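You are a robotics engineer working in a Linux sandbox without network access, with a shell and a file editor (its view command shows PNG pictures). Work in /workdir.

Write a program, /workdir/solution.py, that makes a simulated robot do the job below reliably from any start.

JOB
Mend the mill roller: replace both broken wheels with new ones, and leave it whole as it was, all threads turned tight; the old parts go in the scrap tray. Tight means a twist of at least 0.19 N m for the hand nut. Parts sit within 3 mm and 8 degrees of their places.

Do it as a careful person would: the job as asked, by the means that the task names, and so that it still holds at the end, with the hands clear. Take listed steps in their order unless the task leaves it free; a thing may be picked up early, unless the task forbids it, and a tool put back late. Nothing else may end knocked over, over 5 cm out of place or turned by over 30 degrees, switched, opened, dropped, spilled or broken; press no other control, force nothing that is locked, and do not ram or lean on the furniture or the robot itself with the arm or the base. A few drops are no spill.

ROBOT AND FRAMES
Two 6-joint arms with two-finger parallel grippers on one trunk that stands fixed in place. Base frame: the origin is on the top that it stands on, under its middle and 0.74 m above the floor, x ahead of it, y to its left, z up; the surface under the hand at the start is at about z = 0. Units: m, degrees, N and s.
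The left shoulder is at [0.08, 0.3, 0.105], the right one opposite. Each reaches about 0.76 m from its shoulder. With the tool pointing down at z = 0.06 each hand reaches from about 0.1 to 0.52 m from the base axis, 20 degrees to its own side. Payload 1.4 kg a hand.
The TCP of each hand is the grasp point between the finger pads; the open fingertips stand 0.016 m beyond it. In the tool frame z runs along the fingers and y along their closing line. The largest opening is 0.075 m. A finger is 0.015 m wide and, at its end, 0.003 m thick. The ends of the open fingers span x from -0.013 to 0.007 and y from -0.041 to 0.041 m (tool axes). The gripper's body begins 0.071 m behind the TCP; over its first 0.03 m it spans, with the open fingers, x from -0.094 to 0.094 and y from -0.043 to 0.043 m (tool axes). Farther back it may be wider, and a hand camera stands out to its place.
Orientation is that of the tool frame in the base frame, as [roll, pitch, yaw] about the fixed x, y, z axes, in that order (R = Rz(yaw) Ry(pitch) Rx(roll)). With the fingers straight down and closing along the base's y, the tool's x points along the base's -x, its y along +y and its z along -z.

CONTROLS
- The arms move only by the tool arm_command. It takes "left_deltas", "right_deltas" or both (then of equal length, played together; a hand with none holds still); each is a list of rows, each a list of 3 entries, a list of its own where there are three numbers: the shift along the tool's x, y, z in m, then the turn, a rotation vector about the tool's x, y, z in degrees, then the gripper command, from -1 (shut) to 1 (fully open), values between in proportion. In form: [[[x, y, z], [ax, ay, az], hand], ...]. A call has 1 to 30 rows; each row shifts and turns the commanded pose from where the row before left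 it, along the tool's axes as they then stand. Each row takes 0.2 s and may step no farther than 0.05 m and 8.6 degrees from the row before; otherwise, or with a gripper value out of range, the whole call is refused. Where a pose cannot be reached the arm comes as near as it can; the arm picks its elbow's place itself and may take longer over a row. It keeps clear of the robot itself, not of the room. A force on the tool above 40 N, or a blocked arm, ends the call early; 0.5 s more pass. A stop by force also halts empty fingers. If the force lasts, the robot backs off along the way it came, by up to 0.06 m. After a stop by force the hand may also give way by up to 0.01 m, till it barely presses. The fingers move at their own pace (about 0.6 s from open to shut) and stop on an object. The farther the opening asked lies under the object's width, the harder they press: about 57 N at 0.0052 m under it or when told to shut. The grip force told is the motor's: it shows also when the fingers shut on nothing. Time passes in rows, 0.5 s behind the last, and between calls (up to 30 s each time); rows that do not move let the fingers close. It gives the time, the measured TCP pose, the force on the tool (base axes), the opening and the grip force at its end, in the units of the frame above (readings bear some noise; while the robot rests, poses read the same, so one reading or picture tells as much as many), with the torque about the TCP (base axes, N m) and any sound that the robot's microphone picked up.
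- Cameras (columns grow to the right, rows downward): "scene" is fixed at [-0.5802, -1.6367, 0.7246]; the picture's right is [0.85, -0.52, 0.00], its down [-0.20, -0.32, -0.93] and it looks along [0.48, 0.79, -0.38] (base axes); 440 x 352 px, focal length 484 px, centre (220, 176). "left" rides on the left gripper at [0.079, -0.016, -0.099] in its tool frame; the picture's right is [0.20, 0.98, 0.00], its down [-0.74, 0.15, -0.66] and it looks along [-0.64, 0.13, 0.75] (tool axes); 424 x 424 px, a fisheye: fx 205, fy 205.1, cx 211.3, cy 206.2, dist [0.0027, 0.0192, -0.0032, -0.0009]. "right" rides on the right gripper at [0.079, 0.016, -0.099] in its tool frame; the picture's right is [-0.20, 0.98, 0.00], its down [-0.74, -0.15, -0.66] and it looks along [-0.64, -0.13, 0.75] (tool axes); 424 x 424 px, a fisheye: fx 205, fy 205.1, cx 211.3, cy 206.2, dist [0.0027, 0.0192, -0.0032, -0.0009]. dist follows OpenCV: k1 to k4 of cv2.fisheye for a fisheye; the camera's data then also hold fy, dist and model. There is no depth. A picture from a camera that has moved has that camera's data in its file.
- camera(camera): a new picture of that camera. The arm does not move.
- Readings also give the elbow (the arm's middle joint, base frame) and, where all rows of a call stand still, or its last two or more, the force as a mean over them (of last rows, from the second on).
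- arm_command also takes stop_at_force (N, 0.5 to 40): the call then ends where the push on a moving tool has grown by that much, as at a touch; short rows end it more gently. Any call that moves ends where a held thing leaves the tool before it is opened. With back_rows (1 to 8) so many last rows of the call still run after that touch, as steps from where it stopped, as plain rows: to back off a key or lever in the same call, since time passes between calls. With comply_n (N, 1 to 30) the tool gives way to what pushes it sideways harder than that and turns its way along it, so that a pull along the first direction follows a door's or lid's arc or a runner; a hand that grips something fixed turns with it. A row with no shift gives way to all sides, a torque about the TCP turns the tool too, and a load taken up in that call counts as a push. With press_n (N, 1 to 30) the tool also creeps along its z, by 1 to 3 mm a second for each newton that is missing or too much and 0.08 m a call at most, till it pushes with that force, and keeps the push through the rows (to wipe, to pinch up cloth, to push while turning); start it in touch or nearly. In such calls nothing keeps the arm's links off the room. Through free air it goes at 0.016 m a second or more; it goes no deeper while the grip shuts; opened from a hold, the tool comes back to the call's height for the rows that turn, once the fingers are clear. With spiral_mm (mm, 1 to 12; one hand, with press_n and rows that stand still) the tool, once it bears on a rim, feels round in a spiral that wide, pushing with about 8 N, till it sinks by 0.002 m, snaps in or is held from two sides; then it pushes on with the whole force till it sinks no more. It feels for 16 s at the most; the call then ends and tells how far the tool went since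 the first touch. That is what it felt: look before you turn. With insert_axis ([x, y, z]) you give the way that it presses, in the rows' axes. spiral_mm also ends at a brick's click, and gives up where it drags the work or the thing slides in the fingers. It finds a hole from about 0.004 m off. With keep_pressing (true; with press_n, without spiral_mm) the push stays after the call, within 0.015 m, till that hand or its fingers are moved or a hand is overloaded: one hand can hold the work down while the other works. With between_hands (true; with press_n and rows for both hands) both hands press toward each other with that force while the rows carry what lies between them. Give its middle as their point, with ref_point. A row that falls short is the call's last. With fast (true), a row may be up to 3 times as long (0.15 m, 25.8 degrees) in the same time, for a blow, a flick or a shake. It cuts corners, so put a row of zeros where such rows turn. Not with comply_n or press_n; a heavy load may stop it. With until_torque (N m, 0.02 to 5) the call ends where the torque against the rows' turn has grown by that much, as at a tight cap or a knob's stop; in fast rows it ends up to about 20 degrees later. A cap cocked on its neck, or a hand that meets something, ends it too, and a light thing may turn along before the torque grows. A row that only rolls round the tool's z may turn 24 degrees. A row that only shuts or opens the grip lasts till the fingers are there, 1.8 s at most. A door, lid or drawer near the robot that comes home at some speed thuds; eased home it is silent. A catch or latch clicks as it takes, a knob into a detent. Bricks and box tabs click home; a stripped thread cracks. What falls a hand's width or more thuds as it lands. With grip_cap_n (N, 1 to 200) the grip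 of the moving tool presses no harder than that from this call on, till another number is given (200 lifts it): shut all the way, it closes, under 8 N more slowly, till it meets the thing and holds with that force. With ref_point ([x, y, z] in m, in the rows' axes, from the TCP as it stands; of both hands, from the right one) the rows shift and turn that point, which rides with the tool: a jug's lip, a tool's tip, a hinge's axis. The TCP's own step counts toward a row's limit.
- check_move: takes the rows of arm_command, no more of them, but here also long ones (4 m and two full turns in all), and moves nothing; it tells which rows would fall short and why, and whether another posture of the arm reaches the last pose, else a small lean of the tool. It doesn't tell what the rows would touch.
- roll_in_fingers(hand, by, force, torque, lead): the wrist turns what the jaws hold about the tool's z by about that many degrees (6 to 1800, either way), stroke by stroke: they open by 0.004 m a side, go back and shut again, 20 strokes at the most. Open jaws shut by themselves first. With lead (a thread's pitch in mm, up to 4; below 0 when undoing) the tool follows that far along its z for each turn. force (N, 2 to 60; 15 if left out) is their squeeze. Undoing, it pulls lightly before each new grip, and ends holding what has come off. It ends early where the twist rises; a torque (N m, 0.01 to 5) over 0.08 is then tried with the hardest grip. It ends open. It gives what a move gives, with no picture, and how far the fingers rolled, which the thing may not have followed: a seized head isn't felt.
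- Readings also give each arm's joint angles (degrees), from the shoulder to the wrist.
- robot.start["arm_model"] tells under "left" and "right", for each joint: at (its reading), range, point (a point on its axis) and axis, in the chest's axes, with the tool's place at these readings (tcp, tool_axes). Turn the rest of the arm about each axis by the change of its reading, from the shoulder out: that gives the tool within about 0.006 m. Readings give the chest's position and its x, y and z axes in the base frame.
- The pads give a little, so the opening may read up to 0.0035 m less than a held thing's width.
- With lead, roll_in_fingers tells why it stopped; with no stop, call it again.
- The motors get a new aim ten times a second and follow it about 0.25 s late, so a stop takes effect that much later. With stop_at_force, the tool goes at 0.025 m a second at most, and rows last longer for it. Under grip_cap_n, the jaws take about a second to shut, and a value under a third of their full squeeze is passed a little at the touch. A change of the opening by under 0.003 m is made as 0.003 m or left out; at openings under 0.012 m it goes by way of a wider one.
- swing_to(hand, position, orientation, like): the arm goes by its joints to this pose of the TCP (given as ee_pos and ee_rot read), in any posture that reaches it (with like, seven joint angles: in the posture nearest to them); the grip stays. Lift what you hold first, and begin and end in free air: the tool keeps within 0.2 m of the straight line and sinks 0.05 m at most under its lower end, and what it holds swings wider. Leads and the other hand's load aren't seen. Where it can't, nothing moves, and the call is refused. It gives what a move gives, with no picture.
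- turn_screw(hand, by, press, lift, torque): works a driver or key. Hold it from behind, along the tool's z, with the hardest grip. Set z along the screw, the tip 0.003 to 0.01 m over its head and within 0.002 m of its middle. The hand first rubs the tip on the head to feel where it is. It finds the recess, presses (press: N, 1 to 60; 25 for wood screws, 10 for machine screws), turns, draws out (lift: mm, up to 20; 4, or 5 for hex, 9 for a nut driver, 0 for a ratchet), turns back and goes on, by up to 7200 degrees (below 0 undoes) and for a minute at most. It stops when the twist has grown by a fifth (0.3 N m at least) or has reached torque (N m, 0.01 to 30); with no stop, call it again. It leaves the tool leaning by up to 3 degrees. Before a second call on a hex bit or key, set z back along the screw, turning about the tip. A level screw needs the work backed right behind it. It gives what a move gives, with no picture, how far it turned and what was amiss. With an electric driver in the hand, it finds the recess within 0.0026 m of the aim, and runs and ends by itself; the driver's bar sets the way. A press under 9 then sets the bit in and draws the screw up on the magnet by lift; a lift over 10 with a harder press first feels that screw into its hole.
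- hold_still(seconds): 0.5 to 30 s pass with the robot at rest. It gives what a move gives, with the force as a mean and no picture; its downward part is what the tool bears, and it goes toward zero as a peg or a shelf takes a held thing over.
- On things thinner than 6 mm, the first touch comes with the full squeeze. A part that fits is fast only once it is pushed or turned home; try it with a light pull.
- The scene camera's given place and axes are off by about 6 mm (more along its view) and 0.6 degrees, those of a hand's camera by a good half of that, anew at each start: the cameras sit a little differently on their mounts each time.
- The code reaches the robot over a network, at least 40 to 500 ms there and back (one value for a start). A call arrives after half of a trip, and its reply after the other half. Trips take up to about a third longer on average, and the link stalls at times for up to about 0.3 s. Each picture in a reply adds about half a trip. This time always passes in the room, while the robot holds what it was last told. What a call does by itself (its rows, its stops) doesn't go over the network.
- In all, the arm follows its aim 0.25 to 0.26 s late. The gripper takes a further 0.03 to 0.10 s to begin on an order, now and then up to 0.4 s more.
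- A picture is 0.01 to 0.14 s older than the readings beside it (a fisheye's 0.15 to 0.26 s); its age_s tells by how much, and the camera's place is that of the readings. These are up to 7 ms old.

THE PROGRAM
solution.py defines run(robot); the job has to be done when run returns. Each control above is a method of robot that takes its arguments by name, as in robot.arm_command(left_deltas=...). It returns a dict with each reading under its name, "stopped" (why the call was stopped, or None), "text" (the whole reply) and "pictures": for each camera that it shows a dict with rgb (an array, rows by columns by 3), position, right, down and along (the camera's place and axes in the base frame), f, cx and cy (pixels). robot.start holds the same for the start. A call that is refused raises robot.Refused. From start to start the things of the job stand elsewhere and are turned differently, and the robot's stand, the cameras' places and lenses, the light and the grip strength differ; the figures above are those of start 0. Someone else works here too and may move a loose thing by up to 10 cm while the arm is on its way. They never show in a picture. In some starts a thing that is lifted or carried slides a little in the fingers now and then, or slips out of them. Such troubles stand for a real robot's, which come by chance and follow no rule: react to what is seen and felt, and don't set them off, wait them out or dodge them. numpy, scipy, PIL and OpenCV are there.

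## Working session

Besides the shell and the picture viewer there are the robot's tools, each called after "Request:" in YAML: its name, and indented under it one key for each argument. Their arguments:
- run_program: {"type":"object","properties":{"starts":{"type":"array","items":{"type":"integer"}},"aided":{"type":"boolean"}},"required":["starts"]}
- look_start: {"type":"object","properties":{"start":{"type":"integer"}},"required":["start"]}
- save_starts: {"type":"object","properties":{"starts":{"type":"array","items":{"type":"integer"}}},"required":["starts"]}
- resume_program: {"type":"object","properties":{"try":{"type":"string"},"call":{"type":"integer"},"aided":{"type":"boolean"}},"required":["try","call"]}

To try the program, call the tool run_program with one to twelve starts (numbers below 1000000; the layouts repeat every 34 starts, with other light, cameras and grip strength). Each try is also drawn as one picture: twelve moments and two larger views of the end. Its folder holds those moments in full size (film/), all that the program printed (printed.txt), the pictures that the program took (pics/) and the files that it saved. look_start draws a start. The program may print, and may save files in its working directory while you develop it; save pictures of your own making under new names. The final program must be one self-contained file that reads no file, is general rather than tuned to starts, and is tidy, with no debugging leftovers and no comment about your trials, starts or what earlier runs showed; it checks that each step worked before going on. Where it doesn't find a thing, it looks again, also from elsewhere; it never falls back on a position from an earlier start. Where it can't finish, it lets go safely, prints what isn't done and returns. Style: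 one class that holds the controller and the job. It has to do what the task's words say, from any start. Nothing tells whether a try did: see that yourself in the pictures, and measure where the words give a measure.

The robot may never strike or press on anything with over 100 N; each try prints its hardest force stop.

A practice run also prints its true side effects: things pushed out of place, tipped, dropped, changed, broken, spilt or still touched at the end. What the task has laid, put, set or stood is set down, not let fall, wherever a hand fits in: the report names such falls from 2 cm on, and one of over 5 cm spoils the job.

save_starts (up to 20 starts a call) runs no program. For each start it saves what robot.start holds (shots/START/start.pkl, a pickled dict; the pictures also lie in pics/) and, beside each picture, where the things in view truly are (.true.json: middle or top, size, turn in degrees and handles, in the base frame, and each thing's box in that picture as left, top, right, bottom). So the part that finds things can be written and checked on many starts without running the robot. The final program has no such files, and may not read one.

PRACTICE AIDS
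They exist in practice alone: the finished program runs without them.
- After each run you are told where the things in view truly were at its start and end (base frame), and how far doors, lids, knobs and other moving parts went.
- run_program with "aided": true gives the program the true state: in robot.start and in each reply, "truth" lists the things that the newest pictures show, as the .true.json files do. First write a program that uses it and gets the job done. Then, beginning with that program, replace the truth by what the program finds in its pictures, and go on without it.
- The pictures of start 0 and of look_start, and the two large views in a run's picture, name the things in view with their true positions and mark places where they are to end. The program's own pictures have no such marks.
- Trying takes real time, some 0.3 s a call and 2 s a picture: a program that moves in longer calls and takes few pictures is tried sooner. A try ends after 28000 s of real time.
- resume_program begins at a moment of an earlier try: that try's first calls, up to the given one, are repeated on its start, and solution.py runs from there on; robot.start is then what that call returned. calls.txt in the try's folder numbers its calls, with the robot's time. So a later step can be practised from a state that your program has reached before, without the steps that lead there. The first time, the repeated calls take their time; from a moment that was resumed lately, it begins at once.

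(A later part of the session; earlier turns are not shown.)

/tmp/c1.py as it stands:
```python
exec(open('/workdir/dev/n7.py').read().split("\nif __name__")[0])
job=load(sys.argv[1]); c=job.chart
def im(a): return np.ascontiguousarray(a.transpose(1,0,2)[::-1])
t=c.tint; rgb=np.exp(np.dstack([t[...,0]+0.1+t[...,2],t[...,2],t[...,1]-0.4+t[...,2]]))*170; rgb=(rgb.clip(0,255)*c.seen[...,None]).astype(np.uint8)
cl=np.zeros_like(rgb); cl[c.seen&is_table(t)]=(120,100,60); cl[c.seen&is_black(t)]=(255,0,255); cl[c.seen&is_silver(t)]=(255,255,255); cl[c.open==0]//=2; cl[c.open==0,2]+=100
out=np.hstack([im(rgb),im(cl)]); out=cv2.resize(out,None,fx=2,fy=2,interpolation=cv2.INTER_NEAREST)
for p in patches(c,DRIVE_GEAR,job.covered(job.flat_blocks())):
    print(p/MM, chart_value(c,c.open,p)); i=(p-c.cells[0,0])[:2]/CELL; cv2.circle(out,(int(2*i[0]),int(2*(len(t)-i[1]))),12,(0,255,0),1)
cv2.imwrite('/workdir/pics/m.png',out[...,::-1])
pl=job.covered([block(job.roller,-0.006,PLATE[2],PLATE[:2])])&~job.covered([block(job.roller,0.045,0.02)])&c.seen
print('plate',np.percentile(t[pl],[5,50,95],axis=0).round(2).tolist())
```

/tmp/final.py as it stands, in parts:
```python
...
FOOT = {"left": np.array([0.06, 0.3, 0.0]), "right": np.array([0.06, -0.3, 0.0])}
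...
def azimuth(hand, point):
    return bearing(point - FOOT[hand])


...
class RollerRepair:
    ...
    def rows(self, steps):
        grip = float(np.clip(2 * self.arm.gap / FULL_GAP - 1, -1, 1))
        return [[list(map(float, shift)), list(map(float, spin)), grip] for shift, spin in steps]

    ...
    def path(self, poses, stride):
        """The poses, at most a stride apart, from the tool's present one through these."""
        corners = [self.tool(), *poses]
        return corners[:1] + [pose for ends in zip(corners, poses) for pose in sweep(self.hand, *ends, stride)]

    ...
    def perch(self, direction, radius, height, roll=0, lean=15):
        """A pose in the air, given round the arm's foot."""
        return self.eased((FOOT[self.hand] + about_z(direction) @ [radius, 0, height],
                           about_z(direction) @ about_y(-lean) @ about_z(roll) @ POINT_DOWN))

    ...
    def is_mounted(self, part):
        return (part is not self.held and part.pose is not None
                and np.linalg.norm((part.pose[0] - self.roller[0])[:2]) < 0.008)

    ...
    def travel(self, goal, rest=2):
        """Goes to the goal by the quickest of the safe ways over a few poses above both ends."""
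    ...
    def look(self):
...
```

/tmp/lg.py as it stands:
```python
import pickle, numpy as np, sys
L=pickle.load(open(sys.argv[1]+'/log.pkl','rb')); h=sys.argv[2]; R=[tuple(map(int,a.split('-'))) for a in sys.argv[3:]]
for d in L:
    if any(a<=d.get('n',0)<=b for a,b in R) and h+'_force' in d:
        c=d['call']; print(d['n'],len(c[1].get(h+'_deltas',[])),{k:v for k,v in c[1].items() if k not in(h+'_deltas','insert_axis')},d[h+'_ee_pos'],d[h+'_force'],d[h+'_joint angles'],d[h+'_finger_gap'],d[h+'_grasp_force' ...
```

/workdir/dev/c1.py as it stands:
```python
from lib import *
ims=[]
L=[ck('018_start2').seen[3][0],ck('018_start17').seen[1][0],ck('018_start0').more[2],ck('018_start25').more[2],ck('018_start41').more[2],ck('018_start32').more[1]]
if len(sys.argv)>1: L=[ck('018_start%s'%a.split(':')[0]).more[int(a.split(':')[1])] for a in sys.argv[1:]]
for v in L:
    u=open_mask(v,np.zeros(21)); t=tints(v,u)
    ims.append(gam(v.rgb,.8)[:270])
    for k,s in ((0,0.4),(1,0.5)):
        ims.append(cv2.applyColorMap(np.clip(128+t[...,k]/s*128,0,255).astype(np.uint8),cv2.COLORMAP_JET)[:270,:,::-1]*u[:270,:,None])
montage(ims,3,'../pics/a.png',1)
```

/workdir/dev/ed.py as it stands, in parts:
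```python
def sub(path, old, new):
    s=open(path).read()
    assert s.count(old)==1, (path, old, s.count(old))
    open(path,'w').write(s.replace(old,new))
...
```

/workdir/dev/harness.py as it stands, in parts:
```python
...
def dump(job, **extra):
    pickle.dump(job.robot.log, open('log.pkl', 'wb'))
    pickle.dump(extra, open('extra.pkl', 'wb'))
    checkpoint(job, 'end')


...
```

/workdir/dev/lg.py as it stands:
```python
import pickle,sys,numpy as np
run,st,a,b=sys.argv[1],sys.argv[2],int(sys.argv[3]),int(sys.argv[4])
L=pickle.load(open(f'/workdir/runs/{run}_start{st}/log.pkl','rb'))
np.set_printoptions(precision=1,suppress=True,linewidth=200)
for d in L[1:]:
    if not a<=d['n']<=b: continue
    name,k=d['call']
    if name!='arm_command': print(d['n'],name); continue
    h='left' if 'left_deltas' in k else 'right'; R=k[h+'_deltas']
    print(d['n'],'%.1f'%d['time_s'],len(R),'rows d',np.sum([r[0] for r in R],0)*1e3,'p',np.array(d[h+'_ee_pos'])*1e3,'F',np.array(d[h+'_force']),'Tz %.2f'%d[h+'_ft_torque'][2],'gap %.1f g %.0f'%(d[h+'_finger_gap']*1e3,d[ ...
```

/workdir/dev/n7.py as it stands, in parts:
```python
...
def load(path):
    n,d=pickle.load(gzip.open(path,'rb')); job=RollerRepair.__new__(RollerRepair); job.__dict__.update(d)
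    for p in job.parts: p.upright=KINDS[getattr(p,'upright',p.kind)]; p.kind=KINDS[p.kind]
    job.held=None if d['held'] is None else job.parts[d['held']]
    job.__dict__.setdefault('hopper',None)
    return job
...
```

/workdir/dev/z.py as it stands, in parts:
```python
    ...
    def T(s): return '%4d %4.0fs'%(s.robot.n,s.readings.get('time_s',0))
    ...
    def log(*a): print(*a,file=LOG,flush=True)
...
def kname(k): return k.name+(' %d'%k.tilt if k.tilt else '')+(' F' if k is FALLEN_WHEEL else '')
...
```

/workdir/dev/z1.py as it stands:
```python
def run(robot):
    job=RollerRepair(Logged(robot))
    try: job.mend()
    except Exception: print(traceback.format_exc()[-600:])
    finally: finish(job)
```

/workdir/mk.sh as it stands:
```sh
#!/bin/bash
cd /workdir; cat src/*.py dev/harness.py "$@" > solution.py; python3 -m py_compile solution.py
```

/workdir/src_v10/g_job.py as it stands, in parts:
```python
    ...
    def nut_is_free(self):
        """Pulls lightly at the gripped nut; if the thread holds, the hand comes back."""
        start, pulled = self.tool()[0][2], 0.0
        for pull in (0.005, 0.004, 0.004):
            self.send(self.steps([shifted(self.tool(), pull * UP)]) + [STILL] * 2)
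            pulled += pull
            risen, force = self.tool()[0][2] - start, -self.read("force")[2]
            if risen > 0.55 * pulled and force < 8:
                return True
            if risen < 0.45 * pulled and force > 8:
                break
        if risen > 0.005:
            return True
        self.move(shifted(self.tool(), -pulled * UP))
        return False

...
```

Request:
run_program:
  starts: [684,686,687,690,692,693,695,696,699,700,701,702]

```text
start 684: the program ran to its end; ended at 903 s after 487 calls; force stops 0; side effects: none; picture: runs/054_start684/film.png
truly, at the start (base frame, m): crusher wheel middle [0.225, -0.15, 0.034], turned -90.0 degrees; crusher wheel middle [0.225, -0.15, 0.061], turned -90.0 degrees; crusher wheel middle [0.11, -0.088, 0.009], turned -43.0 degrees; crusher wheel middle [0.317, 0.017, 0.009], turned -148.0 degrees; drive gear middle [0.225, -0.15, 0.141], turned -90.0 degrees; hand nut middle [0.223, -0.15, 0.163], turned -90.0 degrees; broken wheel middle [0.225, -0.15, 0.088], turned -90.0 degrees; broken wheel middle [0.225, -0.15, 0.115], turned -90.0 degrees; scrap top [0.19, -0.45, 0.004], turned -90.0 degrees; leaflet middle [0.499, -0.35, 0.133], turned -97.0 degrees; apple mill hopper middle [0.5, 0.29, 0.072], turned -82.0 degrees; scrap tray middle [0.19, -0.45, 0.015], turned -90.0 degrees
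truly, at the end (base frame, m): crusher wheel middle [0.225, -0.15, 0.034], turned -90.0 degrees; crusher wheel middle [0.225, -0.15, 0.061], turned -90.0 degrees; crusher wheel middle [0.225, -0.15, 0.115], turned -91.0 degrees; crusher wheel middle [0.225, -0.15, 0.088], turned 180.0 degrees; drive gear middle [0.225, -0.15, 0.141], turned -90.0 degrees; hand nut middle [0.223, -0.15, 0.163], turned -99.0 degrees; broken wheel middle [0.195, -0.414, 0.013], turned 154.0 degrees; broken wheel middle [0.196, -0.482, 0.013], turned 156.0 degrees; scrap top [0.19, -0.45, 0.004], turned -90.0 degrees; scrap tray middle [0.19, -0.45, 0.015], turned -90.0 degrees; leaflet middle [0.499, -0.35, 0.133], turned -97.0 degrees; apple mill hopper middle [0.5, 0.29, 0.072], turned -82.0 degrees
The roller is mended.

start 686: the program ran to its end; ended at 927 s after 473 calls; force stops 0; side effects: none; picture: runs/054_start686/film.png
truly, at the start (base frame, m): crusher wheel middle [0.225, -0.2, 0.034], turned -90.0 degrees; crusher wheel middle [0.225, -0.2, 0.061], turned -90.0 degrees; crusher wheel middle [0.31, 0.032, 0.009], turned 36.0 degrees; crusher wheel middle [0.209, -0.031, 0.009], turned 178.0 degrees; drive gear middle [0.225, -0.2, 0.141], turned -90.0 degrees; hand nut middle [0.223, -0.2, 0.163], turned -90.0 degrees; broken wheel middle [0.225, -0.2, 0.088], turned -90.0 degrees; broken wheel middle [0.225, -0.2, 0.115], turned -90.0 degrees; scrap top [0.19, -0.5, 0.004], turned -90.0 degrees; apple mill hopper middle [0.5, 0.24, 0.072], turned -82.0 degrees; leaflet middle [0.451, -0.502, 0.133], turned -111.0 degrees; scrap tray middle [0.19, -0.5, 0.015], turned -90.0 degrees
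truly, at the end (base frame, m): crusher wheel middle [0.225, -0.2, 0.034], turned -90.0 degrees; crusher wheel middle [0.225, -0.2, 0.061], turned -90.0 degrees; crusher wheel middle [0.225, -0.2, 0.088], turned 0.0 degrees; crusher wheel middle [0.225, -0.2, 0.115], turned 180.0 degrees; drive gear middle [0.225, -0.2, 0.141], turned -89.0 degrees; hand nut middle [0.224, -0.202, 0.163], turned -19.0 degrees; broken wheel middle [0.193, -0.535, 0.013], turned 151.0 degrees; broken wheel middle [0.187, -0.465, 0.013], turned 164.0 degrees; scrap top [0.19, -0.5, 0.004], turned -90.0 degrees; scrap tray middle [0.19, -0.5, 0.015], turned -90.0 degrees; leaflet middle [0.451, -0.502, 0.133], turned -111.0 degrees; apple mill hopper middle [0.5, 0.24, 0.072], turned -82.0 degrees
The roller is mended.

start 687: the program ran to its end; ended at 1777 s after 1117 calls; force stops 0; side effects: none; picture: runs/054_start687/film.png
truly, at the start (base frame, m): crusher wheel middle [0.125, -0.2, 0.034], turned -90.0 degrees; spacer middle [0.125, -0.2, 0.048], turned -90.0 degrees; crusher wheel middle [0.125, -0.2, 0.061], turned -90.0 degrees; spacer middle [0.125, -0.2, 0.075], turned -90.0 degrees; crusher wheel middle [0.174, 0.209, 0.009], turned -49.0 degrees; spacer middle [0.125, -0.2, 0.101], turned -90.0 degrees; crusher wheel middle [0.069, -0.078, 0.009], turned 1.0 degrees; spacer middle [0.125, -0.2, 0.128], turned -90.0 degrees; drive gear middle [0.125, -0.2, 0.141], turned -90.0 degrees; hand nut middle [0.123, -0.2, 0.163], turned -90.0 degrees; broken wheel middle [0.125, -0.2, 0.088], turned -90.0 degrees; broken wheel middle [0.125, -0.2, 0.115], turned -90.0 degrees; scrap top [0.09, -0.5, 0.004], turned -90.0 degrees; apple mill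 hopper middle [0.398, 0.24, 0.072], turned -82.0 degrees; leaflet middle [0.336, -0.543, 0.133], turned -76.0 degrees; scrap tray middle [0.09, -0.5, 0.015], turned -90.0 degrees
truly, at the end (base frame, m): crusher wheel middle [0.125, -0.2, 0.034], turned -90.0 degrees; spacer middle [0.125, -0.2, 0.048], turned -90.0 degrees; crusher wheel middle [0.125, -0.2, 0.061], turned -90.0 degrees; spacer middle [0.125, -0.2, 0.075], turned -90.0 degrees; crusher wheel middle [0.125, -0.2, 0.088], turned -90.0 degrees; spacer middle [0.125, -0.2, 0.101], turned -90.0 degrees; crusher wheel middle [0.125, -0.2, 0.115], turned 0.0 degrees; spacer middle [0.125, -0.2, 0.128], turned -90.0 degrees; drive gear middle [0.125, -0.2, 0.141], turned -89.0 degrees; hand nut middle [0.124, -0.201, 0.163], turned -39.0 degrees; broken wheel middle [0.093, -0.466, 0.013], turned -156.0 degrees; broken wheel middle [0.091, -0.537, 0.013], turned 159.0 degrees; scrap top [0.09, -0.5, 0.004], turned -90.0 degrees; apple mill hopper middle [0.398, 0.24, 0.072], turned -82.0 degrees
Trying again: the hand nut slipped out of the fingers
Trying again: the hand nut slipped out of the fingers
Trying again: the hand nut slipped out of the fingers
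Trying again: the hand nut slipped out of the fingers
Trying again: the spacer is not where it was
The roller is mended.

start 690: the program ran to its end; ended at 580 s after 318 calls; force stops 0; side effects: none; picture: runs/054_start690/film.png
truly, at the start (base frame, m): crusher wheel middle [0.225, -0.15, 0.034], turned -90.0 degrees; crusher wheel middle [0.225, -0.15, 0.061], turned -90.0 degrees; crusher wheel middle [0.118, -0.034, 0.009], turned 76.0 degrees; crusher wheel middle [0.199, 0.207, 0.009], turned -132.0 degrees; drive gear middle [0.225, -0.15, 0.141], turned -90.0 degrees; hand nut middle [0.223, -0.15, 0.163], turned -90.0 degrees; broken wheel middle [0.225, -0.15, 0.088], turned -90.0 degrees; broken wheel middle [0.225, -0.15, 0.115], turned -90.0 degrees; scrap top [0.19, -0.45, 0.004], turned -90.0 degrees; leaflet middle [0.488, -0.463, 0.133], turned -95.0 degrees; apple mill hopper middle [0.5, 0.29, 0.072], turned -82.0 degrees; scrap tray middle [0.19, -0.45, 0.015], turned -90.0 degrees
truly, at the end (base frame, m): crusher wheel middle [0.225, -0.15, 0.035], turned -90.0 degrees; crusher wheel middle [0.225, -0.15, 0.061], turned -90.0 degrees; crusher wheel middle [0.118, -0.034, 0.009], turned 76.0 degrees; spacer middle [0.347, -0.031, 0.005], turned -108.0 degrees; crusher wheel middle [0.199, 0.207, 0.009], turned -132.0 degrees; spacer middle [0.341, -0.113, 0.005], turned -73.0 degrees; drive gear middle [0.173, 0.052, 0.008], turned -63.0 degrees; hand nut middle [0.249, -0.003, 0.022], turned -124.0 degrees; broken wheel middle [0.225, -0.15, 0.088], turned -90.0 degrees; scrap top [0.19, -0.45, 0.004], turned -90.0 degrees; scrap tray middle [0.19, -0.45, 0.015], turned -90.0 degrees; apple mill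 hopper middle [0.5, 0.29, 0.072], turned -82.0 degrees; leaflet middle [0.488, -0.463, 0.133], turned -95.0 degrees
Trying again: the hand nut slipped out of the fingers
Trying again: the broken wheel slipped out of the fingers
Giving up: a broken wheel was not found
Not done: take off the broken wheel, put on the new wheel, put on the spacer, put on the new wheel, put on the spacer, put on the gear, put on the hand nut.

start 692: the program ran to its end; ended at 1205 s after 557 calls; force stops 0; side effects: none; picture: runs/054_start692/film.png
truly, at the start (base frame, m): crusher wheel middle [0.225, -0.15, 0.034], turned -90.0 degrees; crusher wheel middle [0.225, -0.15, 0.061], turned -90.0 degrees; crusher wheel middle [0.407, 0.015, 0.009], turned 116.0 degrees; crusher wheel middle [0.263, 0.073, 0.009], turned 9.0 degrees; drive gear middle [0.225, -0.15, 0.141], turned -90.0 degrees; hand nut middle [0.223, -0.15, 0.163], turned -90.0 degrees; broken wheel middle [0.225, -0.15, 0.088], turned -90.0 degrees; broken wheel middle [0.225, -0.15, 0.115], turned -90.0 degrees; scrap top [0.19, -0.45, 0.004], turned -90.0 degrees; leaflet middle [0.5, -0.28, 0.133], turned -93.0 degrees; apple mill hopper middle [0.5, 0.29, 0.072], turned -82.0 degrees; scrap tray middle [0.19, -0.45, 0.015], turned -90.0 degrees
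truly, at the end (base frame, m): crusher wheel middle [0.225, -0.15, 0.034], turned -90.0 degrees; crusher wheel middle [0.225, -0.15, 0.061], turned -90.0 degrees; crusher wheel middle [0.225, -0.15, 0.115], turned -180.0 degrees; crusher wheel middle [0.225, -0.15, 0.088], turned 0.0 degrees; drive gear middle [0.225, -0.15, 0.141], turned -89.0 degrees; hand nut middle [0.223, -0.151, 0.163], turned -71.0 degrees; broken wheel middle [0.194, -0.414, 0.013], turned 161.0 degrees; broken wheel middle [0.198, -0.485, 0.013], turned 161.0 degrees; scrap top [0.19, -0.45, 0.004], turned -90.0 degrees; leaflet middle [0.5, -0.28, 0.133], turned -93.0 degrees; scrap tray middle [0.19, -0.45, 0.015], turned -90.0 degrees; apple mill hopper middle [0.5, 0.29, 0.072], turned -82.0 degrees
The roller is mended.

start 693: the program ran to its end; ended at 970 s after 555 calls; force stops 0; side effects: none; picture: runs/054_start693/film.png
truly, at the start (base frame, m): crusher wheel middle [0.225, -0.15, 0.034], turned -90.0 degrees; crusher wheel middle [0.225, -0.15, 0.061], turned -90.0 degrees; crusher wheel middle [0.218, -0.016, 0.009], turned 90.0 degrees; spacer middle [0.225, -0.15, 0.101], turned -90.0 degrees; crusher wheel middle [0.275, 0.156, 0.009], turned 74.0 degrees; drive gear middle [0.225, -0.15, 0.141], turned -90.0 degrees; hand nut middle [0.223, -0.15, 0.163], turned -90.0 degrees; broken wheel middle [0.225, -0.15, 0.088], turned -90.0 degrees; broken wheel middle [0.225, -0.15, 0.115], turned -90.0 degrees; scrap top [0.19, -0.45, 0.004], turned -90.0 degrees; apple mill hopper middle [0.5, 0.29, 0.072], turned -82.0 degrees; leaflet middle [0.447, -0.473, 0.133], turned -76.0 degrees; scrap tray middle [0.19, -0.45, 0.015], turned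 -90.0 degrees
truly, at the end (base frame, m): crusher wheel middle [0.225, -0.15, 0.034], turned -91.0 degrees; crusher wheel middle [0.225, -0.15, 0.061], turned -91.0 degrees; crusher wheel middle [0.225, -0.15, 0.115], turned 90.0 degrees; crusher wheel middle [0.225, -0.15, 0.088], turned 90.0 degrees; drive gear middle [0.225, -0.15, 0.141], turned -90.0 degrees; hand nut middle [0.223, -0.151, 0.163], turned -62.0 degrees; broken wheel middle [0.192, -0.414, 0.013], turned 155.0 degrees; broken wheel middle [0.192, -0.485, 0.013], turned 157.0 degrees; scrap top [0.19, -0.45, 0.004], turned -90.0 degrees; scrap tray middle [0.19, -0.45, 0.015], turned -90.0 degrees; apple mill hopper middle [0.5, 0.29, 0.072], turned -82.0 degrees; leaflet middle [0.447, -0.473, 0.133], turned -76.0 degrees
The roller is mended.

start 695: the program ran to its end; ended at 1021 s after 552 calls; force stops 0; side effects: none; picture: runs/054_start695/film.png
truly, at the start (base frame, m): crusher wheel middle [0.225, -0.2, 0.034], turned -90.0 degrees; crusher wheel middle [0.225, -0.2, 0.061], turned -90.0 degrees; crusher wheel middle [0.173, -0.074, 0.009], turned -34.0 degrees; crusher wheel middle [0.326, 0.019, 0.009], turned 35.0 degrees; drive gear middle [0.225, -0.2, 0.141], turned -90.0 degrees; hand nut middle [0.223, -0.2, 0.163], turned -90.0 degrees; broken wheel middle [0.225, -0.2, 0.088], turned -90.0 degrees; broken wheel middle [0.225, -0.2, 0.115], turned -90.0 degrees; scrap top [0.19, -0.5, 0.004], turned -90.0 degrees; leaflet middle [0.464, -0.431, 0.133], turned -97.0 degrees; apple mill hopper middle [0.5, 0.24, 0.072], turned -82.0 degrees; scrap tray middle [0.19, -0.5, 0.015], turned -90.0 degrees
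truly, at the end (base frame, m): crusher wheel middle [0.225, -0.2, 0.034], turned -90.0 degrees; crusher wheel middle [0.225, -0.2, 0.061], turned -90.0 degrees; crusher wheel middle [0.225, -0.2, 0.115], turned -90.0 degrees; crusher wheel middle [0.225, -0.2, 0.088], turned 0.0 degrees; drive gear middle [0.225, -0.2, 0.141], turned -90.0 degrees; hand nut middle [0.224, -0.202, 0.163], turned -23.0 degrees; broken wheel middle [0.197, -0.467, 0.013], turned 157.0 degrees; broken wheel middle [0.188, -0.54, 0.013], turned 163.0 degrees; leaflet middle [0.464, -0.431, 0.133], turned -97.0 degrees; scrap tray middle [0.19, -0.5, 0.015], turned -90.0 degrees; apple mill hopper middle [0.5, 0.24, 0.072], turned -82.0 degrees
Trying again: the gear slipped out of the fingers
The roller is mended.

start 696: the program ran to its end; ended at 952 s after 544 calls; force stops 0; side effects: none; picture: runs/054_start696/film.png
truly, at the start (base frame, m): crusher wheel middle [0.225, -0.2, 0.034], turned -90.0 degrees; crusher wheel middle [0.225, -0.2, 0.061], turned -90.0 degrees; spacer middle [0.225, -0.2, 0.075], turned -90.0 degrees; crusher wheel middle [0.154, -0.053, 0.009], turned -32.0 degrees; spacer middle [0.225, -0.2, 0.101], turned -90.0 degrees; crusher wheel middle [0.123, -0.166, 0.009], turned 18.0 degrees; spacer middle [0.225, -0.2, 0.128], turned -90.0 degrees; drive gear middle [0.225, -0.2, 0.141], turned -90.0 degrees; hand nut middle [0.223, -0.2, 0.163], turned -90.0 degrees; broken wheel middle [0.225, -0.2, 0.088], turned -90.0 degrees; broken wheel middle [0.225, -0.2, 0.115], turned -90.0 degrees; scrap top [0.19, -0.5, 0.004], turned -90.0 degrees; leaflet middle [0.429, -0.423, 0.133], turned -102.0 degrees; apple mill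 hopper middle [0.5, 0.24, 0.072], turned -82.0 degrees; scrap tray middle [0.19, -0.5, 0.015], turned -90.0 degrees
truly, at the end (base frame, m): crusher wheel middle [0.225, -0.2, 0.034], turned -90.0 degrees; crusher wheel middle [0.225, -0.2, 0.061], turned -90.0 degrees; spacer middle [0.225, -0.2, 0.075], turned -90.0 degrees; crusher wheel middle [0.225, -0.2, 0.115], turned -90.0 degrees; spacer middle [0.225, -0.2, 0.101], turned -91.0 degrees; crusher wheel middle [0.225, -0.2, 0.088], turned 0.0 degrees; spacer middle [0.225, -0.2, 0.128], turned -90.0 degrees; drive gear middle [0.225, -0.2, 0.141], turned -89.0 degrees; hand nut middle [0.223, -0.2, 0.163], turned -83.0 degrees; leaflet middle [0.429, -0.423, 0.133], turned -102.0 degrees; scrap tray middle [0.19, -0.5, 0.015], turned -90.0 degrees; apple mill hopper middle [0.5, 0.24, 0.072], turned -82.0 degrees
The roller is mended.

start 699: the program ran to its end; ended at 1003 s after 556 calls; force stops 0; side effects: none; picture: runs/054_start699/film.png
truly, at the start (base frame, m): crusher wheel middle [0.225, -0.2, 0.034], turned -90.0 degrees; spacer middle [0.225, -0.2, 0.048], turned -90.0 degrees; crusher wheel middle [0.225, -0.2, 0.061], turned -90.0 degrees; spacer middle [0.225, -0.2, 0.075], turned -90.0 degrees; crusher wheel middle [0.312, -0.021, 0.009], turned -42.0 degrees; spacer middle [0.225, -0.2, 0.101], turned -90.0 degrees; crusher wheel middle [0.176, 0.021, 0.009], turned -148.0 degrees; spacer middle [0.225, -0.2, 0.128], turned -90.0 degrees; drive gear middle [0.225, -0.2, 0.141], turned -90.0 degrees; hand nut middle [0.223, -0.2, 0.163], turned -90.0 degrees; broken wheel middle [0.225, -0.2, 0.088], turned -90.0 degrees; broken wheel middle [0.225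, -0.2, 0.115], turned -90.0 degrees; scrap top [0.19, -0.5, 0.004], turned -90.0 degrees; leaflet middle [0.428, -0.457, 0.133], turned -103.0 degrees; apple mill hopper middle [0.5, 0.24, 0.072], turned -82.0 degrees; scrap tray middle [0.19, -0.5, 0.015], turned -90.0 degrees
truly, at the end (base frame, m): crusher wheel middle [0.225, -0.2, 0.034], turned -90.0 degrees; spacer middle [0.225, -0.2, 0.048], turned -90.0 degrees; crusher wheel middle [0.225, -0.2, 0.061], turned -90.0 degrees; spacer middle [0.225, -0.2, 0.075], turned -90.0 degrees; crusher wheel middle [0.225, -0.2, 0.088], turned -90.0 degrees; spacer middle [0.225, -0.2, 0.101], turned -90.0 degrees; crusher wheel middle [0.225, -0.2, 0.115], turned 180.0 degrees; spacer middle [0.225, -0.2, 0.128], turned -91.0 degrees; drive gear middle [0.225, -0.2, 0.141], turned -89.0 degrees; hand nut middle [0.224, -0.201, 0.163], turned -34.0 degrees; leaflet middle [0.428, -0.457, 0.133], turned -103.0 degrees; scrap tray middle [0.19, -0.5, 0.015], turned -90.0 degrees
The roller is mended.

start 700: the program ran to its end; ended at 1052 s after 568 calls; force stops 0; side effects: none; picture: runs/054_start700/film.png
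truly, at the start (base frame, m): crusher wheel middle [0.225, -0.2, 0.034], turned -90.0 degrees; crusher wheel middle [0.225, -0.2, 0.061], turned -90.0 degrees; crusher wheel middle [0.371, 0.017, 0.009], turned -169.0 degrees; broken wheel middle [0.225, -0.2, 0.088], turned -90.0 degrees; apple mill hopper middle [0.5, 0.24, 0.072], turned -82.0 degrees; leaflet middle [0.434, -0.521, 0.133], turned -79.0 degrees; scrap tray middle [0.19, -0.5, 0.015], turned -90.0 degrees
truly, at the end (base frame, m): crusher wheel middle [0.225, -0.2, 0.034], turned -90.0 degrees; crusher wheel middle [0.225, -0.2, 0.061], turned -90.0 degrees; crusher wheel middle [0.225, -0.2, 0.115], turned -180.0 degrees; crusher wheel middle [0.225, -0.2, 0.088], turned 0.0 degrees; drive gear middle [0.225, -0.2, 0.141], turned -89.0 degrees; hand nut middle [0.223, -0.201, 0.163], turned -64.0 degrees; scrap tray middle [0.19, -0.5, 0.015], turned -90.0 degrees; leaflet middle [0.434, -0.521, 0.133], turned -79.0 degrees
The roller is mended.

start 701: the program ran to its end; ended at 938 s after 558 calls; force stops 0; side effects: none; picture: runs/054_start701/film.png
truly, at the start (base frame, m): crusher wheel middle [0.225, -0.2, 0.034], turned -90.0 degrees; crusher wheel middle [0.225, -0.2, 0.061], turned -90.0 degrees; crusher wheel middle [0.382, -0.219, 0.009], turned -63.0 degrees; crusher wheel middle [0.239, 0.038, 0.009], turned 154.0 degrees; drive gear middle [0.225, -0.2, 0.141], turned -90.0 degrees; hand nut middle [0.223, -0.2, 0.163], turned -90.0 degrees; broken wheel middle [0.225, -0.2, 0.088], turned -90.0 degrees; broken wheel middle [0.225, -0.2, 0.115], turned -90.0 degrees; scrap top [0.19, -0.5, 0.004], turned -90.0 degrees; apple mill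 hopper middle [0.5, 0.24, 0.072], turned -82.0 degrees; leaflet middle [0.421, -0.571, 0.133], turned -104.0 degrees; scrap tray middle [0.19, -0.5, 0.015], turned -90.0 degrees
truly, at the end (base frame, m): crusher wheel middle [0.225, -0.2, 0.034], turned -90.0 degrees; crusher wheel middle [0.225, -0.2, 0.061], turned -90.0 degrees; crusher wheel middle [0.225, -0.2, 0.115], turned -90.0 degrees; crusher wheel middle [0.225, -0.2, 0.088], turned 90.0 degrees; drive gear middle [0.225, -0.2, 0.141], turned -90.0 degrees; hand nut middle [0.223, -0.2, 0.163], turned -78.0 degrees; broken wheel middle [0.193, -0.536, 0.013], turned 151.0 degrees; broken wheel middle [0.193, -0.466, 0.013], turned 160.0 degrees; scrap top [0.19, -0.5, 0.004], turned -90.0 degrees; scrap tray middle [0.19, -0.5, 0.015], turned -90.0 degrees; apple mill hopper middle [0.5, 0.24, 0.072], turned -82.0 degrees
The roller is mended.

start 702: the program ran to its end; ended at 985 s after 584 calls; force stops 0; side effects: none; picture: runs/054_start702/film.png
truly, at the start (base frame, m): crusher wheel middle [0.225, -0.2, 0.034], turned -90.0 degrees; crusher wheel middle [0.225, -0.2, 0.061], turned -90.0 degrees; crusher wheel middle [0.321, -0.116, 0.009], turned 5.0 degrees; drive gear middle [0.225, -0.2, 0.141], turned -90.0 degrees; hand nut middle [0.223, -0.2, 0.163], turned -90.0 degrees; broken wheel middle [0.225, -0.2, 0.088], turned -90.0 degrees; broken wheel middle [0.225, -0.2, 0.115], turned -90.0 degrees; scrap top [0.19, -0.5, 0.004], turned -90.0 degrees; apple mill hopper middle [0.5, 0.24, 0.072], turned -82.0 degrees; leaflet middle [0.468, -0.483, 0.133], turned -75.0 degrees; scrap tray middle [0.19, -0.5, 0.015], turned -90.0 degrees
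truly, at the end (base frame, m): crusher wheel middle [0.225, -0.2, 0.034], turned -90.0 degrees; crusher wheel middle [0.225, -0.2, 0.061], turned -90.0 degrees; crusher wheel middle [0.225, -0.2, 0.088], turned -1.0 degrees; crusher wheel middle [0.225, -0.2, 0.115], turned 0.0 degrees; drive gear middle [0.225, -0.2, 0.141], turned -89.0 degrees; hand nut middle [0.224, -0.201, 0.163], turned -34.0 degrees; scrap tray middle [0.19, -0.5, 0.015], turned -90.0 degrees; leaflet middle [0.468, -0.483, 0.133], turned -75.0 degrees; apple mill hopper middle [0.5, 0.24, 0.072], turned -82.0 degrees
Trying again: the new wheel is not where it was
The roller is mended.
```

```bash
cd /workdir && grep -v " turn " runs/054_start690/trace.txt | sed -n '/== remove broken/,$p' | cut -c1-170 | head -20; ls runs/054_start690/*.pkz | tr '\n' ' '; sed -i '$d' /tmp/c1.py; sed -i 's/DRIVE_GEAR/OLD_WHEEL/; s/is_black/is_rusty/' /tmp/c1.py; python3 /tmp/c1.py runs/054_start690/ck_end.pkz
```

```text
 217  406s == remove broken wheel 3
 217  406s grasp broken wheel roll 2 lean 15
 227  421s press (2,) {'rows': 5}  [0.6 0.4 1.8]
 228  422s take gap 30.8 at (203.2 -148.9 108.1|90.2 t0.0) hold [ 2.14  0.   24.24]
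 233  432s press (4,) {} (175.1 -485.4 8.1|-16.3 t0.2) [-1.1  0.2  2.7]
 235  435s == remove spacer 4
 235  435s grasp spacer roll 2 lean 15
 243  450s take gap 28.8 at (203.2 -148.9 96.5|90.2 t0.0) hold [ 2.28  0.   19.77]
 248  461s press (4,) {} (327.3 -33.7 -0.1|71.8 t0.2) [0.2 0.6 6.9]
 250  464s == remove broken wheel 5
 250  464s grasp broken wheel roll 2 lean 15
 257  476s press (2,) {'rows': 5}  [0.2 0.9 1.1]
 258  477s take gap 30.8 at (203.2 -148.9 82.3|90.2 t0.0) hold [ 2.55  0.   23.36]
 259  479s SLIP broken wheel (202.9 -148.4 148.3|90.3 t0.5)
 259  479s TROUBLE the broken wheel slipped out of the fingers
 259  479s == remove broken wheel 5
 262  482s examine#18 new wheel exp (203.2 -148.9 80.0|90.2 t0.0) got (204.0 -151.4 81.6|90.1 t1.3) share 0.50 good 80 REJECT
 262  482s on shaft broken wheel None
 278  506s survey tray (174.5 -449.7 0.0|90.0 t0.0)
 288  526s survey tray (171.1 -447.3 0.0|90.0 t0.0)
runs/054_start690/ck_end.pkz runs/054_start690/ck_remove0_152.pkz runs/054_start690/ck_remove0_46.pkz runs/054_start690/ck_remove1_190.pkz runs/054_start690/ck_remove2_204.pkz runs/054_start690/ck_remove3_217.pkz runs/054_start690/ck_remove4_235.pkz runs/054_start690/ck_remove5_250.pkz runs/054_start690/ck_remove5_259.pkz [ 181.7 -480.7   10.2] 0.19859506
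```

View /workdir/pics/m.png

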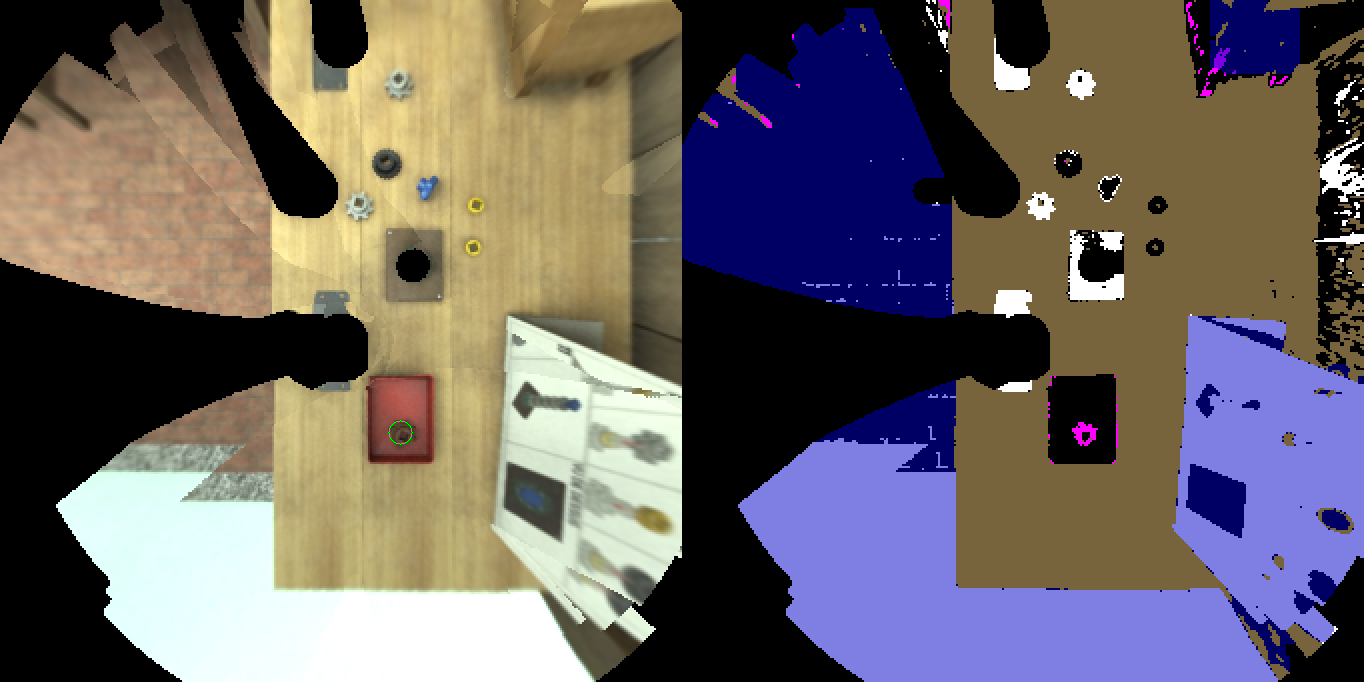

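```bash
cd /workdir && grep -B2 -A5 SLIP runs/054_start687/trace.txt | grep -v "TROUBLE\|==\|range" | cut -c1-140 | head -28; grep -B2 -A5 "SLIP hand" runs/054_start690/trace.txt | grep -v "TROUBLE\|==" | cut -c1-140; grep -h -B1 "on shaft" runs/0[2-5]*/trace.txt | grep examine | sed 's/.*examine#[0-9]* //; s/exp.*got//' | cut -c1-90 | sort | head -40
```

```text
 265  409s nut free
 265  409s take gap 47.4 at (119.4 -204.3 163.3|152.3 t1.2) hold [ 5.78  0.   19.86]
 266  410s SLIP hand nut (119.8 -201.2 183.2|152.7 t7.7)
 269  414s examine#33 hand nut exp (119.9 -202.3 148.5|-90.2 t0.0) got (122.8 -201.6 152.8|-60.4 t1.8) share 0.77 good 60 
 269  414s on shaft hand nut (122.8 -201.6 152.8|-60.4 t0.0)
 269  414s find hand nut (122.8 -201.6 152.8|-60.4 t0.0)
--
 321  488s nut free
 321  488s take gap 47.4 at (119.5 -204.3 163.8|153.2 t1.3) hold [ 5.53  0.   19.95]
 322  491s SLIP hand nut (121.2 -199.4 184.5|153.3 t9.8)
 325  495s examine#40 hand nut exp (120.3 -202.1 148.5|-90.2 t0.0) got (122.9 -201.6 153.6|-60.4 t1.7) share 0.78 good 61 
 325  495s on shaft hand nut (122.9 -201.6 153.6|-60.4 t0.0)
 325  495s find hand nut (122.9 -201.6 153.6|-60.4 t0.0)
--
 401  604s nut free
 401  604s take gap 47.0 at (119.2 -204.5 163.6|-99.5 t1.3) hold [-6.14  0.   24.93]
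 402  607s SLIP hand nut (112.7 -198.1 184.8|-99.7 t12.1)
 405  610s examine#50 hand nut exp (119.9 -202.3 148.5|-90.2 t0.0) got (122.5 -201.1 154.7|-126.3 t1.3) share 0.79 good 62 
 405  610s on shaft hand nut (122.5 -201.1 154.7|-126.3 t0.0)
 405  610s find hand nut (122.5 -201.1 154.7|-126.3 t0.0)
--
 492  736s nut free
 492  736s take gap 47.4 at (119.3 -204.1 166.0|-134.6 t1.4) hold [ 5.74  0.   19.9 ]
 493  738s SLIP hand nut (122.1 -199.3 186.2|-134.7 t9.9)
 496  741s examine#61 hand nut exp (120.1 -202.2 148.5|-90.2 t0.0) got (122.5 -200.8 156.2|-58.8 t1.1) share 0.78 good 61 
 496  741s on shaft hand nut (122.5 -200.8 156.2|-58.8 t0.0)
 496  741s find hand nut (122.5 -200.8 156.2|-58.8 t0.0)
 151  290s nut free
 151  290s take gap 47.3 at (201.0 -148.5 162.3|-53.9 t0.5) hold [-8.29  0.   23.63]
 152  292s SLIP hand nut (203.3 -144.7 177.8|-53.7 t7.3)
 155  297s examine#15 hand nut exp (203.2 -148.9 148.5|90.2 t0.0) got (205.0 -152.5 157.9|98.8 t0.7) share 0.05 good 3 REJECT
 155  297s on shaft hand nut None
 171  320s survey tray (174.4 -449.7 0.0|90.0 t0.0)
gear  (191.4 160.4 132.6|124.8 t3.9) share 0.46 good 44 REJECT
gear  (191.5 160.5 134.2|106.1 t2.7) share 0.40 good 38 REJECT
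gear  (191.5 161.3 133.6|37.4 t2.0) share 0.40 good 38 REJECT
gear  (191.6 160.4 132.3|52.6 t2.9) share 0.45 good 42 REJECT
gear  (192.7 160.7 135.3|44.3 t2.6) share 0.74 good 70 
gear  (192.8 160.9 135.2|44.6 t2.4) share 0.71 good 67 
gear  (194.0 161.8 132.6|8.9 t1.2) share 0.65 good 61 
gear  (211.5 -201.5 132.6|143.3 t0.6) share 0.70 good 66 
gear  (215.9 -199.0 133.0|89.5 t1.0) share 0.71 good 67 
gear  (220.3 -196.0 133.3|-35.3 t1.7) share 0.64 good 61 
gear  (220.6 -202.0 133.5|144.1 t0.9) share 0.74 good 70 
gear  (235.5 -144.4 133.1|-91.2 t1.1) share 0.76 good 72 
hand nut  (120.2 -201.5 152.7|98.8 t1.7) share 0.85 good 62 
hand nut  (120.7 -201.7 154.6|100.2 t1.5) share 0.86 good 63 
hand nut  (122.0 -202.4 154.1|75.5 t2.2) share 0.80 good 59 
hand nut  (122.5 -200.8 156.2|-58.8 t1.1) share 0.78 good 61 
hand nut  (122.5 -201.1 154.7|-126.3 t1.3) share 0.79 good 62 
hand nut  (122.8 -201.6 152.8|-60.4 t1.8) share 0.77 good 60 
hand nut  (122.9 -201.6 153.6|-60.4 t1.7) share 0.78 good 61 
hand nut  (205.0 -152.5 157.9|98.8 t0.7) share 0.05 good 3 REJECT
new wheel  (204.0 -151.4 81.6|90.1 t1.3) share 0.50 good 80 REJECT
```

```bash
cd /workdir && python3 /tmp/lg.py runs/054_start687 right 262-266 318-322 398-402 | sed 's/ {} / /' | cut -c1-150; n=$(grep "nut free" runs/054_start687/trace.txt | sed -n 5p | awk '{print $1}'); python3 /tmp/lg.py runs/054_start687 right $((n-12))-$((n+1)) | sed 's/ {} / /' | cut -c1-150
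```

```text
262 7 [0.1225, -0.2013, 0.1775] [-0.9, -0.7, 0.8] [47.3, -43.4, 0.0, 119.2, 82.5, 75.3, -29.6] 0.0474 27.0  
263 3 [0.1221, -0.2015, 0.1799] [1.6, 3.0, -18.5] [47.4, -42.6, 0.0, 118.3, 83.3, 75.3, -29.8] 0.0474 27.1  
264 3 [0.1218, -0.2017, 0.1822] [1.8, 1.6, -21.8] [48.0, -42.1, 0.0, 117.5, 83.9, 75.7, -29.7] 0.0474 27.1  
265 3 [0.1221, -0.2029, 0.1861] [2.1, 2.7, -22.4] [47.6, -41.6, 0.0, 116.3, 84.9, 75.7, -30.1] 0.0474 28.0  
266 2 [0.1195, -0.2021, 0.2056] [0.3, -0.8, -0.3] [44.4, -47.2, 0.0, 114.6, 84.1, 72.2, -32.5] 0.0288 0.1 stopped in row 2 (right hand): the held thin
318 7 [0.1226, -0.2013, 0.1782] [-0.3, -1.0, 2.5] [47.3, -43.2, 0.0, 119.0, 82.7, 75.1, -30.6] 0.0474 27.6  
319 3 [0.1224, -0.2019, 0.1806] [-1.1, 4.1, -15.5] [46.9, -42.4, 0.0, 118.1, 83.6, 74.9, -31.1] 0.0474 28.1  
320 3 [0.1225, -0.2022, 0.1825] [1.2, 3.6, -22.9] [46.8, -41.7, 0.0, 117.3, 84.3, 74.9, -31.3] 0.0474 28.6  
321 3 [0.1222, -0.2031, 0.1866] [1.1, 2.9, -20.7] [46.8, -41.3, 0.0, 116.1, 85.2, 74.9, -31.5] 0.0474 28.3  
322 2 [0.1206, -0.2012, 0.2067] [0.0, 0.6, 0.7] [42.7, -48.6, 0.0, 115.3, 83.3, 70.8, -34.1] 0.0 44.1 stopped in row 2 (right hand): the held thing le
398 6 [0.1199, -0.2137, 0.1789] [-0.9, -1.6, 1.3] [43.4, -44.4, 0.0, 118.7, 85.7, 74.2, -33.9] 0.0474 27.5  
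399 3 [0.1201, -0.2145, 0.1811] [-0.3, 3.4, -16.1] [43.0, -43.8, 0.0, 118.0, 86.5, 74.1, -34.6] 0.0474 27.6  
400 3 [0.1202, -0.2152, 0.1833] [0.1, 4.2, -22.4] [42.9, -43.2, 0.0, 117.1, 87.2, 74.1, -35.1] 0.0474 27.1  
401 3 [0.1197, -0.2156, 0.1862] [2.0, 3.2, -22.0] [43.6, -42.7, 0.0, 116.2, 87.9, 74.5, -35.0] 0.047 26.7  
402 3 [0.1104, -0.2126, 0.204] [-2.0, -0.2, 0.8] [33.7, -51.8, 0.0, 116.2, 87.4, 64.7, -41.3] 0.0 30.4 stopped in row 3 (right hand): the held thing l
491 3 [0.1223, -0.2025, 0.1856] [0.4, 5.6, -23.3] [46.8, -41.6, 0.0, 116.5, 84.8, 74.9, -31.3] 0.0474 28.2  
492 3 [0.1221, -0.2028, 0.1888] [0.6, 2.8, -22.6] [47.0, -41.3, 0.0, 115.6, 85.5, 75.0, -31.3] 0.0474 28.1  
493 2 [0.1215, -0.2009, 0.2085] [0.0, 0.4, 0.7] [42.5, -48.4, 0.0, 114.8, 83.3, 70.7, -34.3] 0.0186 0.0 stopped in row 2 (right hand): the held thing 
494 2 {'grip_cap_n': 200} [0.1213, -0.2011, 0.2086] [-1.6, -0.4, 0.2] [42.6, -48.5, 0.0, 114.8, 83.3, 70.7, -34.3] 0.0746 0.1  
495 6 [0.1226, -0.1965, 0.212] [-0.2, -1.1, -2.4] [55.4, -43.9, 0.0, 111.8, 82.8, 86.9, -2.3] 0.0746 0.0  
497 2 {'grip_cap_n': 200} [0.1233, -0.1969, 0.2122] [-0.6, 0.9, 0.5] [55.0, -43.8, 0.0, 111.7, 82.9, 86.8, -2.4] 0.0614 0.1  
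498 5 [0.1131, -0.2088, 0.1788] [0.4, 0.6, 1.8] [59.8, -46.2, 0.0, 119.4, 82.6, 92.5, 9.5] 0.0614 0.0  
500 2 [0.1136, -0.2096, 0.1791] [-0.2, -0.7, -1.4] [60.0, -46.6, 0.0, 119.5, 82.6, 92.7, 8.7] 0.0614 0.1  
501 2 {'grip_cap_n': 30} [0.1132, -0.2097, 0.1789] [0.9, 0.8, 1.0] [59.7, -47.0, 0.0, 119.7, 82.4, 92.3, 8.2] 0.0474 27.9  
502 6 [0.121, -0.212, 0.179] [-0.6, 0.0, -0.1] [43.5, -44.1, 0.0, 118.6, 85.4, 74.1, -34.1] 0.0474 27.7  
503 3 [0.1221, -0.2115, 0.1842] [-0.6, -0.5, -2.1] [43.1, -43.6, 0.0, 117.3, 86.0, 73.9, -34.5] 0.0474 27.6  
504 2 [0.1201, -0.2116, 0.1995] [1.3, -1.3, 1.4] [33.7, -53.6, 0.0, 118.5, 83.9, 66.3, -41.7] 0.0474 27.8  
```

```bash
cd /workdir && cat > /tmp/p1.py <<'E'
import pickle,glob,numpy as np,collections
out=collections.defaultdict(list)
for f in sorted(glob.glob('runs/03[4-7]*/log.pkl')+glob.glob('runs/05[3-9]*/log.pkl')):
    L=pickle.load(open(f,'rb')); seqs=[]
    for i,d in enumerate(L):
        c=d.get('call')
        if not c or c[0]!='arm_command' or len(c[1])!=1: continue
        (k,rows),=c[1].items(); h=k[:-7]
        if len(rows)==3 and rows[0][2]==-1 and abs(L[i-1].get(h+'_finger_gap',0)-0.0473)<0.002 and np.linalg.norm(rows[1][0])==0 and np.linalg.norm(rows[0][1])<0.3:
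            n=np.linalg.norm(rows[0][0])
            if abs(n-0.005)<0.0003: seqs.append([i,L[i-1][h+'_ee_pos'][2],[]])
            elif not(seqs and abs(n-0.004)<0.0003 and i==seqs[-1][0]+len(seqs[-1][2])): continue
            seqs[-1][2].append((round((d[h+'_ee_pos'][2]-seqs[-1][1])*1e3,1),round(-d[h+'_force'][2])))
    one=[s[2][0] for s in seqs if len(s[2])==1]
    out['free']+=[o for o in one if o[1]<=8]; out['held']+=[o for o in one if o[1]>8]
    m=[s[2] for s in seqs if len(s[2])>1]
    if m: print(f[5:-8],len(m),m[:4])
for k,v in out.items(): print(k,len(v),np.percentile(v,[0,5,50,95,100],axis=0).T.round(1).tolist())
E
python3 /tmp/p1.py
```

```text
053_start682 1 [[(1.7, 3), (6.4, 2)]]
054_start687 4 [[(2.4, 18), (4.7, 22), (8.6, 22)], [(2.4, 16), (4.3, 23), (8.4, 21)], [(2.2, 16), (4.4, 22), (7.3, 22)], [(2.2, 18), (4.8, 23), (8.0, 23)]]
free 36 [[2.6, 3.6, 4.5, 5.3, 5.4], [1.0, 1.0, 2.0, 3.0, 3.0]]
held 384 [[0.4, 0.7, 1.1, 1.7, 2.1], [9.0, 11.0, 16.0, 19.0, 21.0]]
```

```bash
cd /workdir && python3 - <<'E'
import sys; sys.path.insert(0,'dev')
from ed import *
sub('src/g_job.py','risen < 0.45 * pulled and force > 8','risen < 0.65 * pulled and force > 8')
E
cat > dev/z2.py <<'E'
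SH=[]
def shaft_hook(n):
    f=getattr(RollerRepair,n)
    def g(s,p):
        r=f(s,p)
        if r:
            radius=np.linalg.norm(s.roller[0]-FOOT[s.hand])
            s.travel(s.perch(azimuth(s.hand,s.roller[0]),radius,0.21))
            SH.append((s.look(),s.wood,s.roller,[(kname(q.upright),q.seat,bool(s.is_mounted(q))) for q in s.parts],n))
            pickle.dump(SH,open('sh.pkl','wb'))
        return r
    setattr(RollerRepair,n,g)
shaft_hook('remove'); shaft_hook('mount')
E
./mk.sh dev/z.py dev/z2.py dev/z1.py; rm -rf runs/054_*/pics runs/054_*/film
```

```text
(no output)
```

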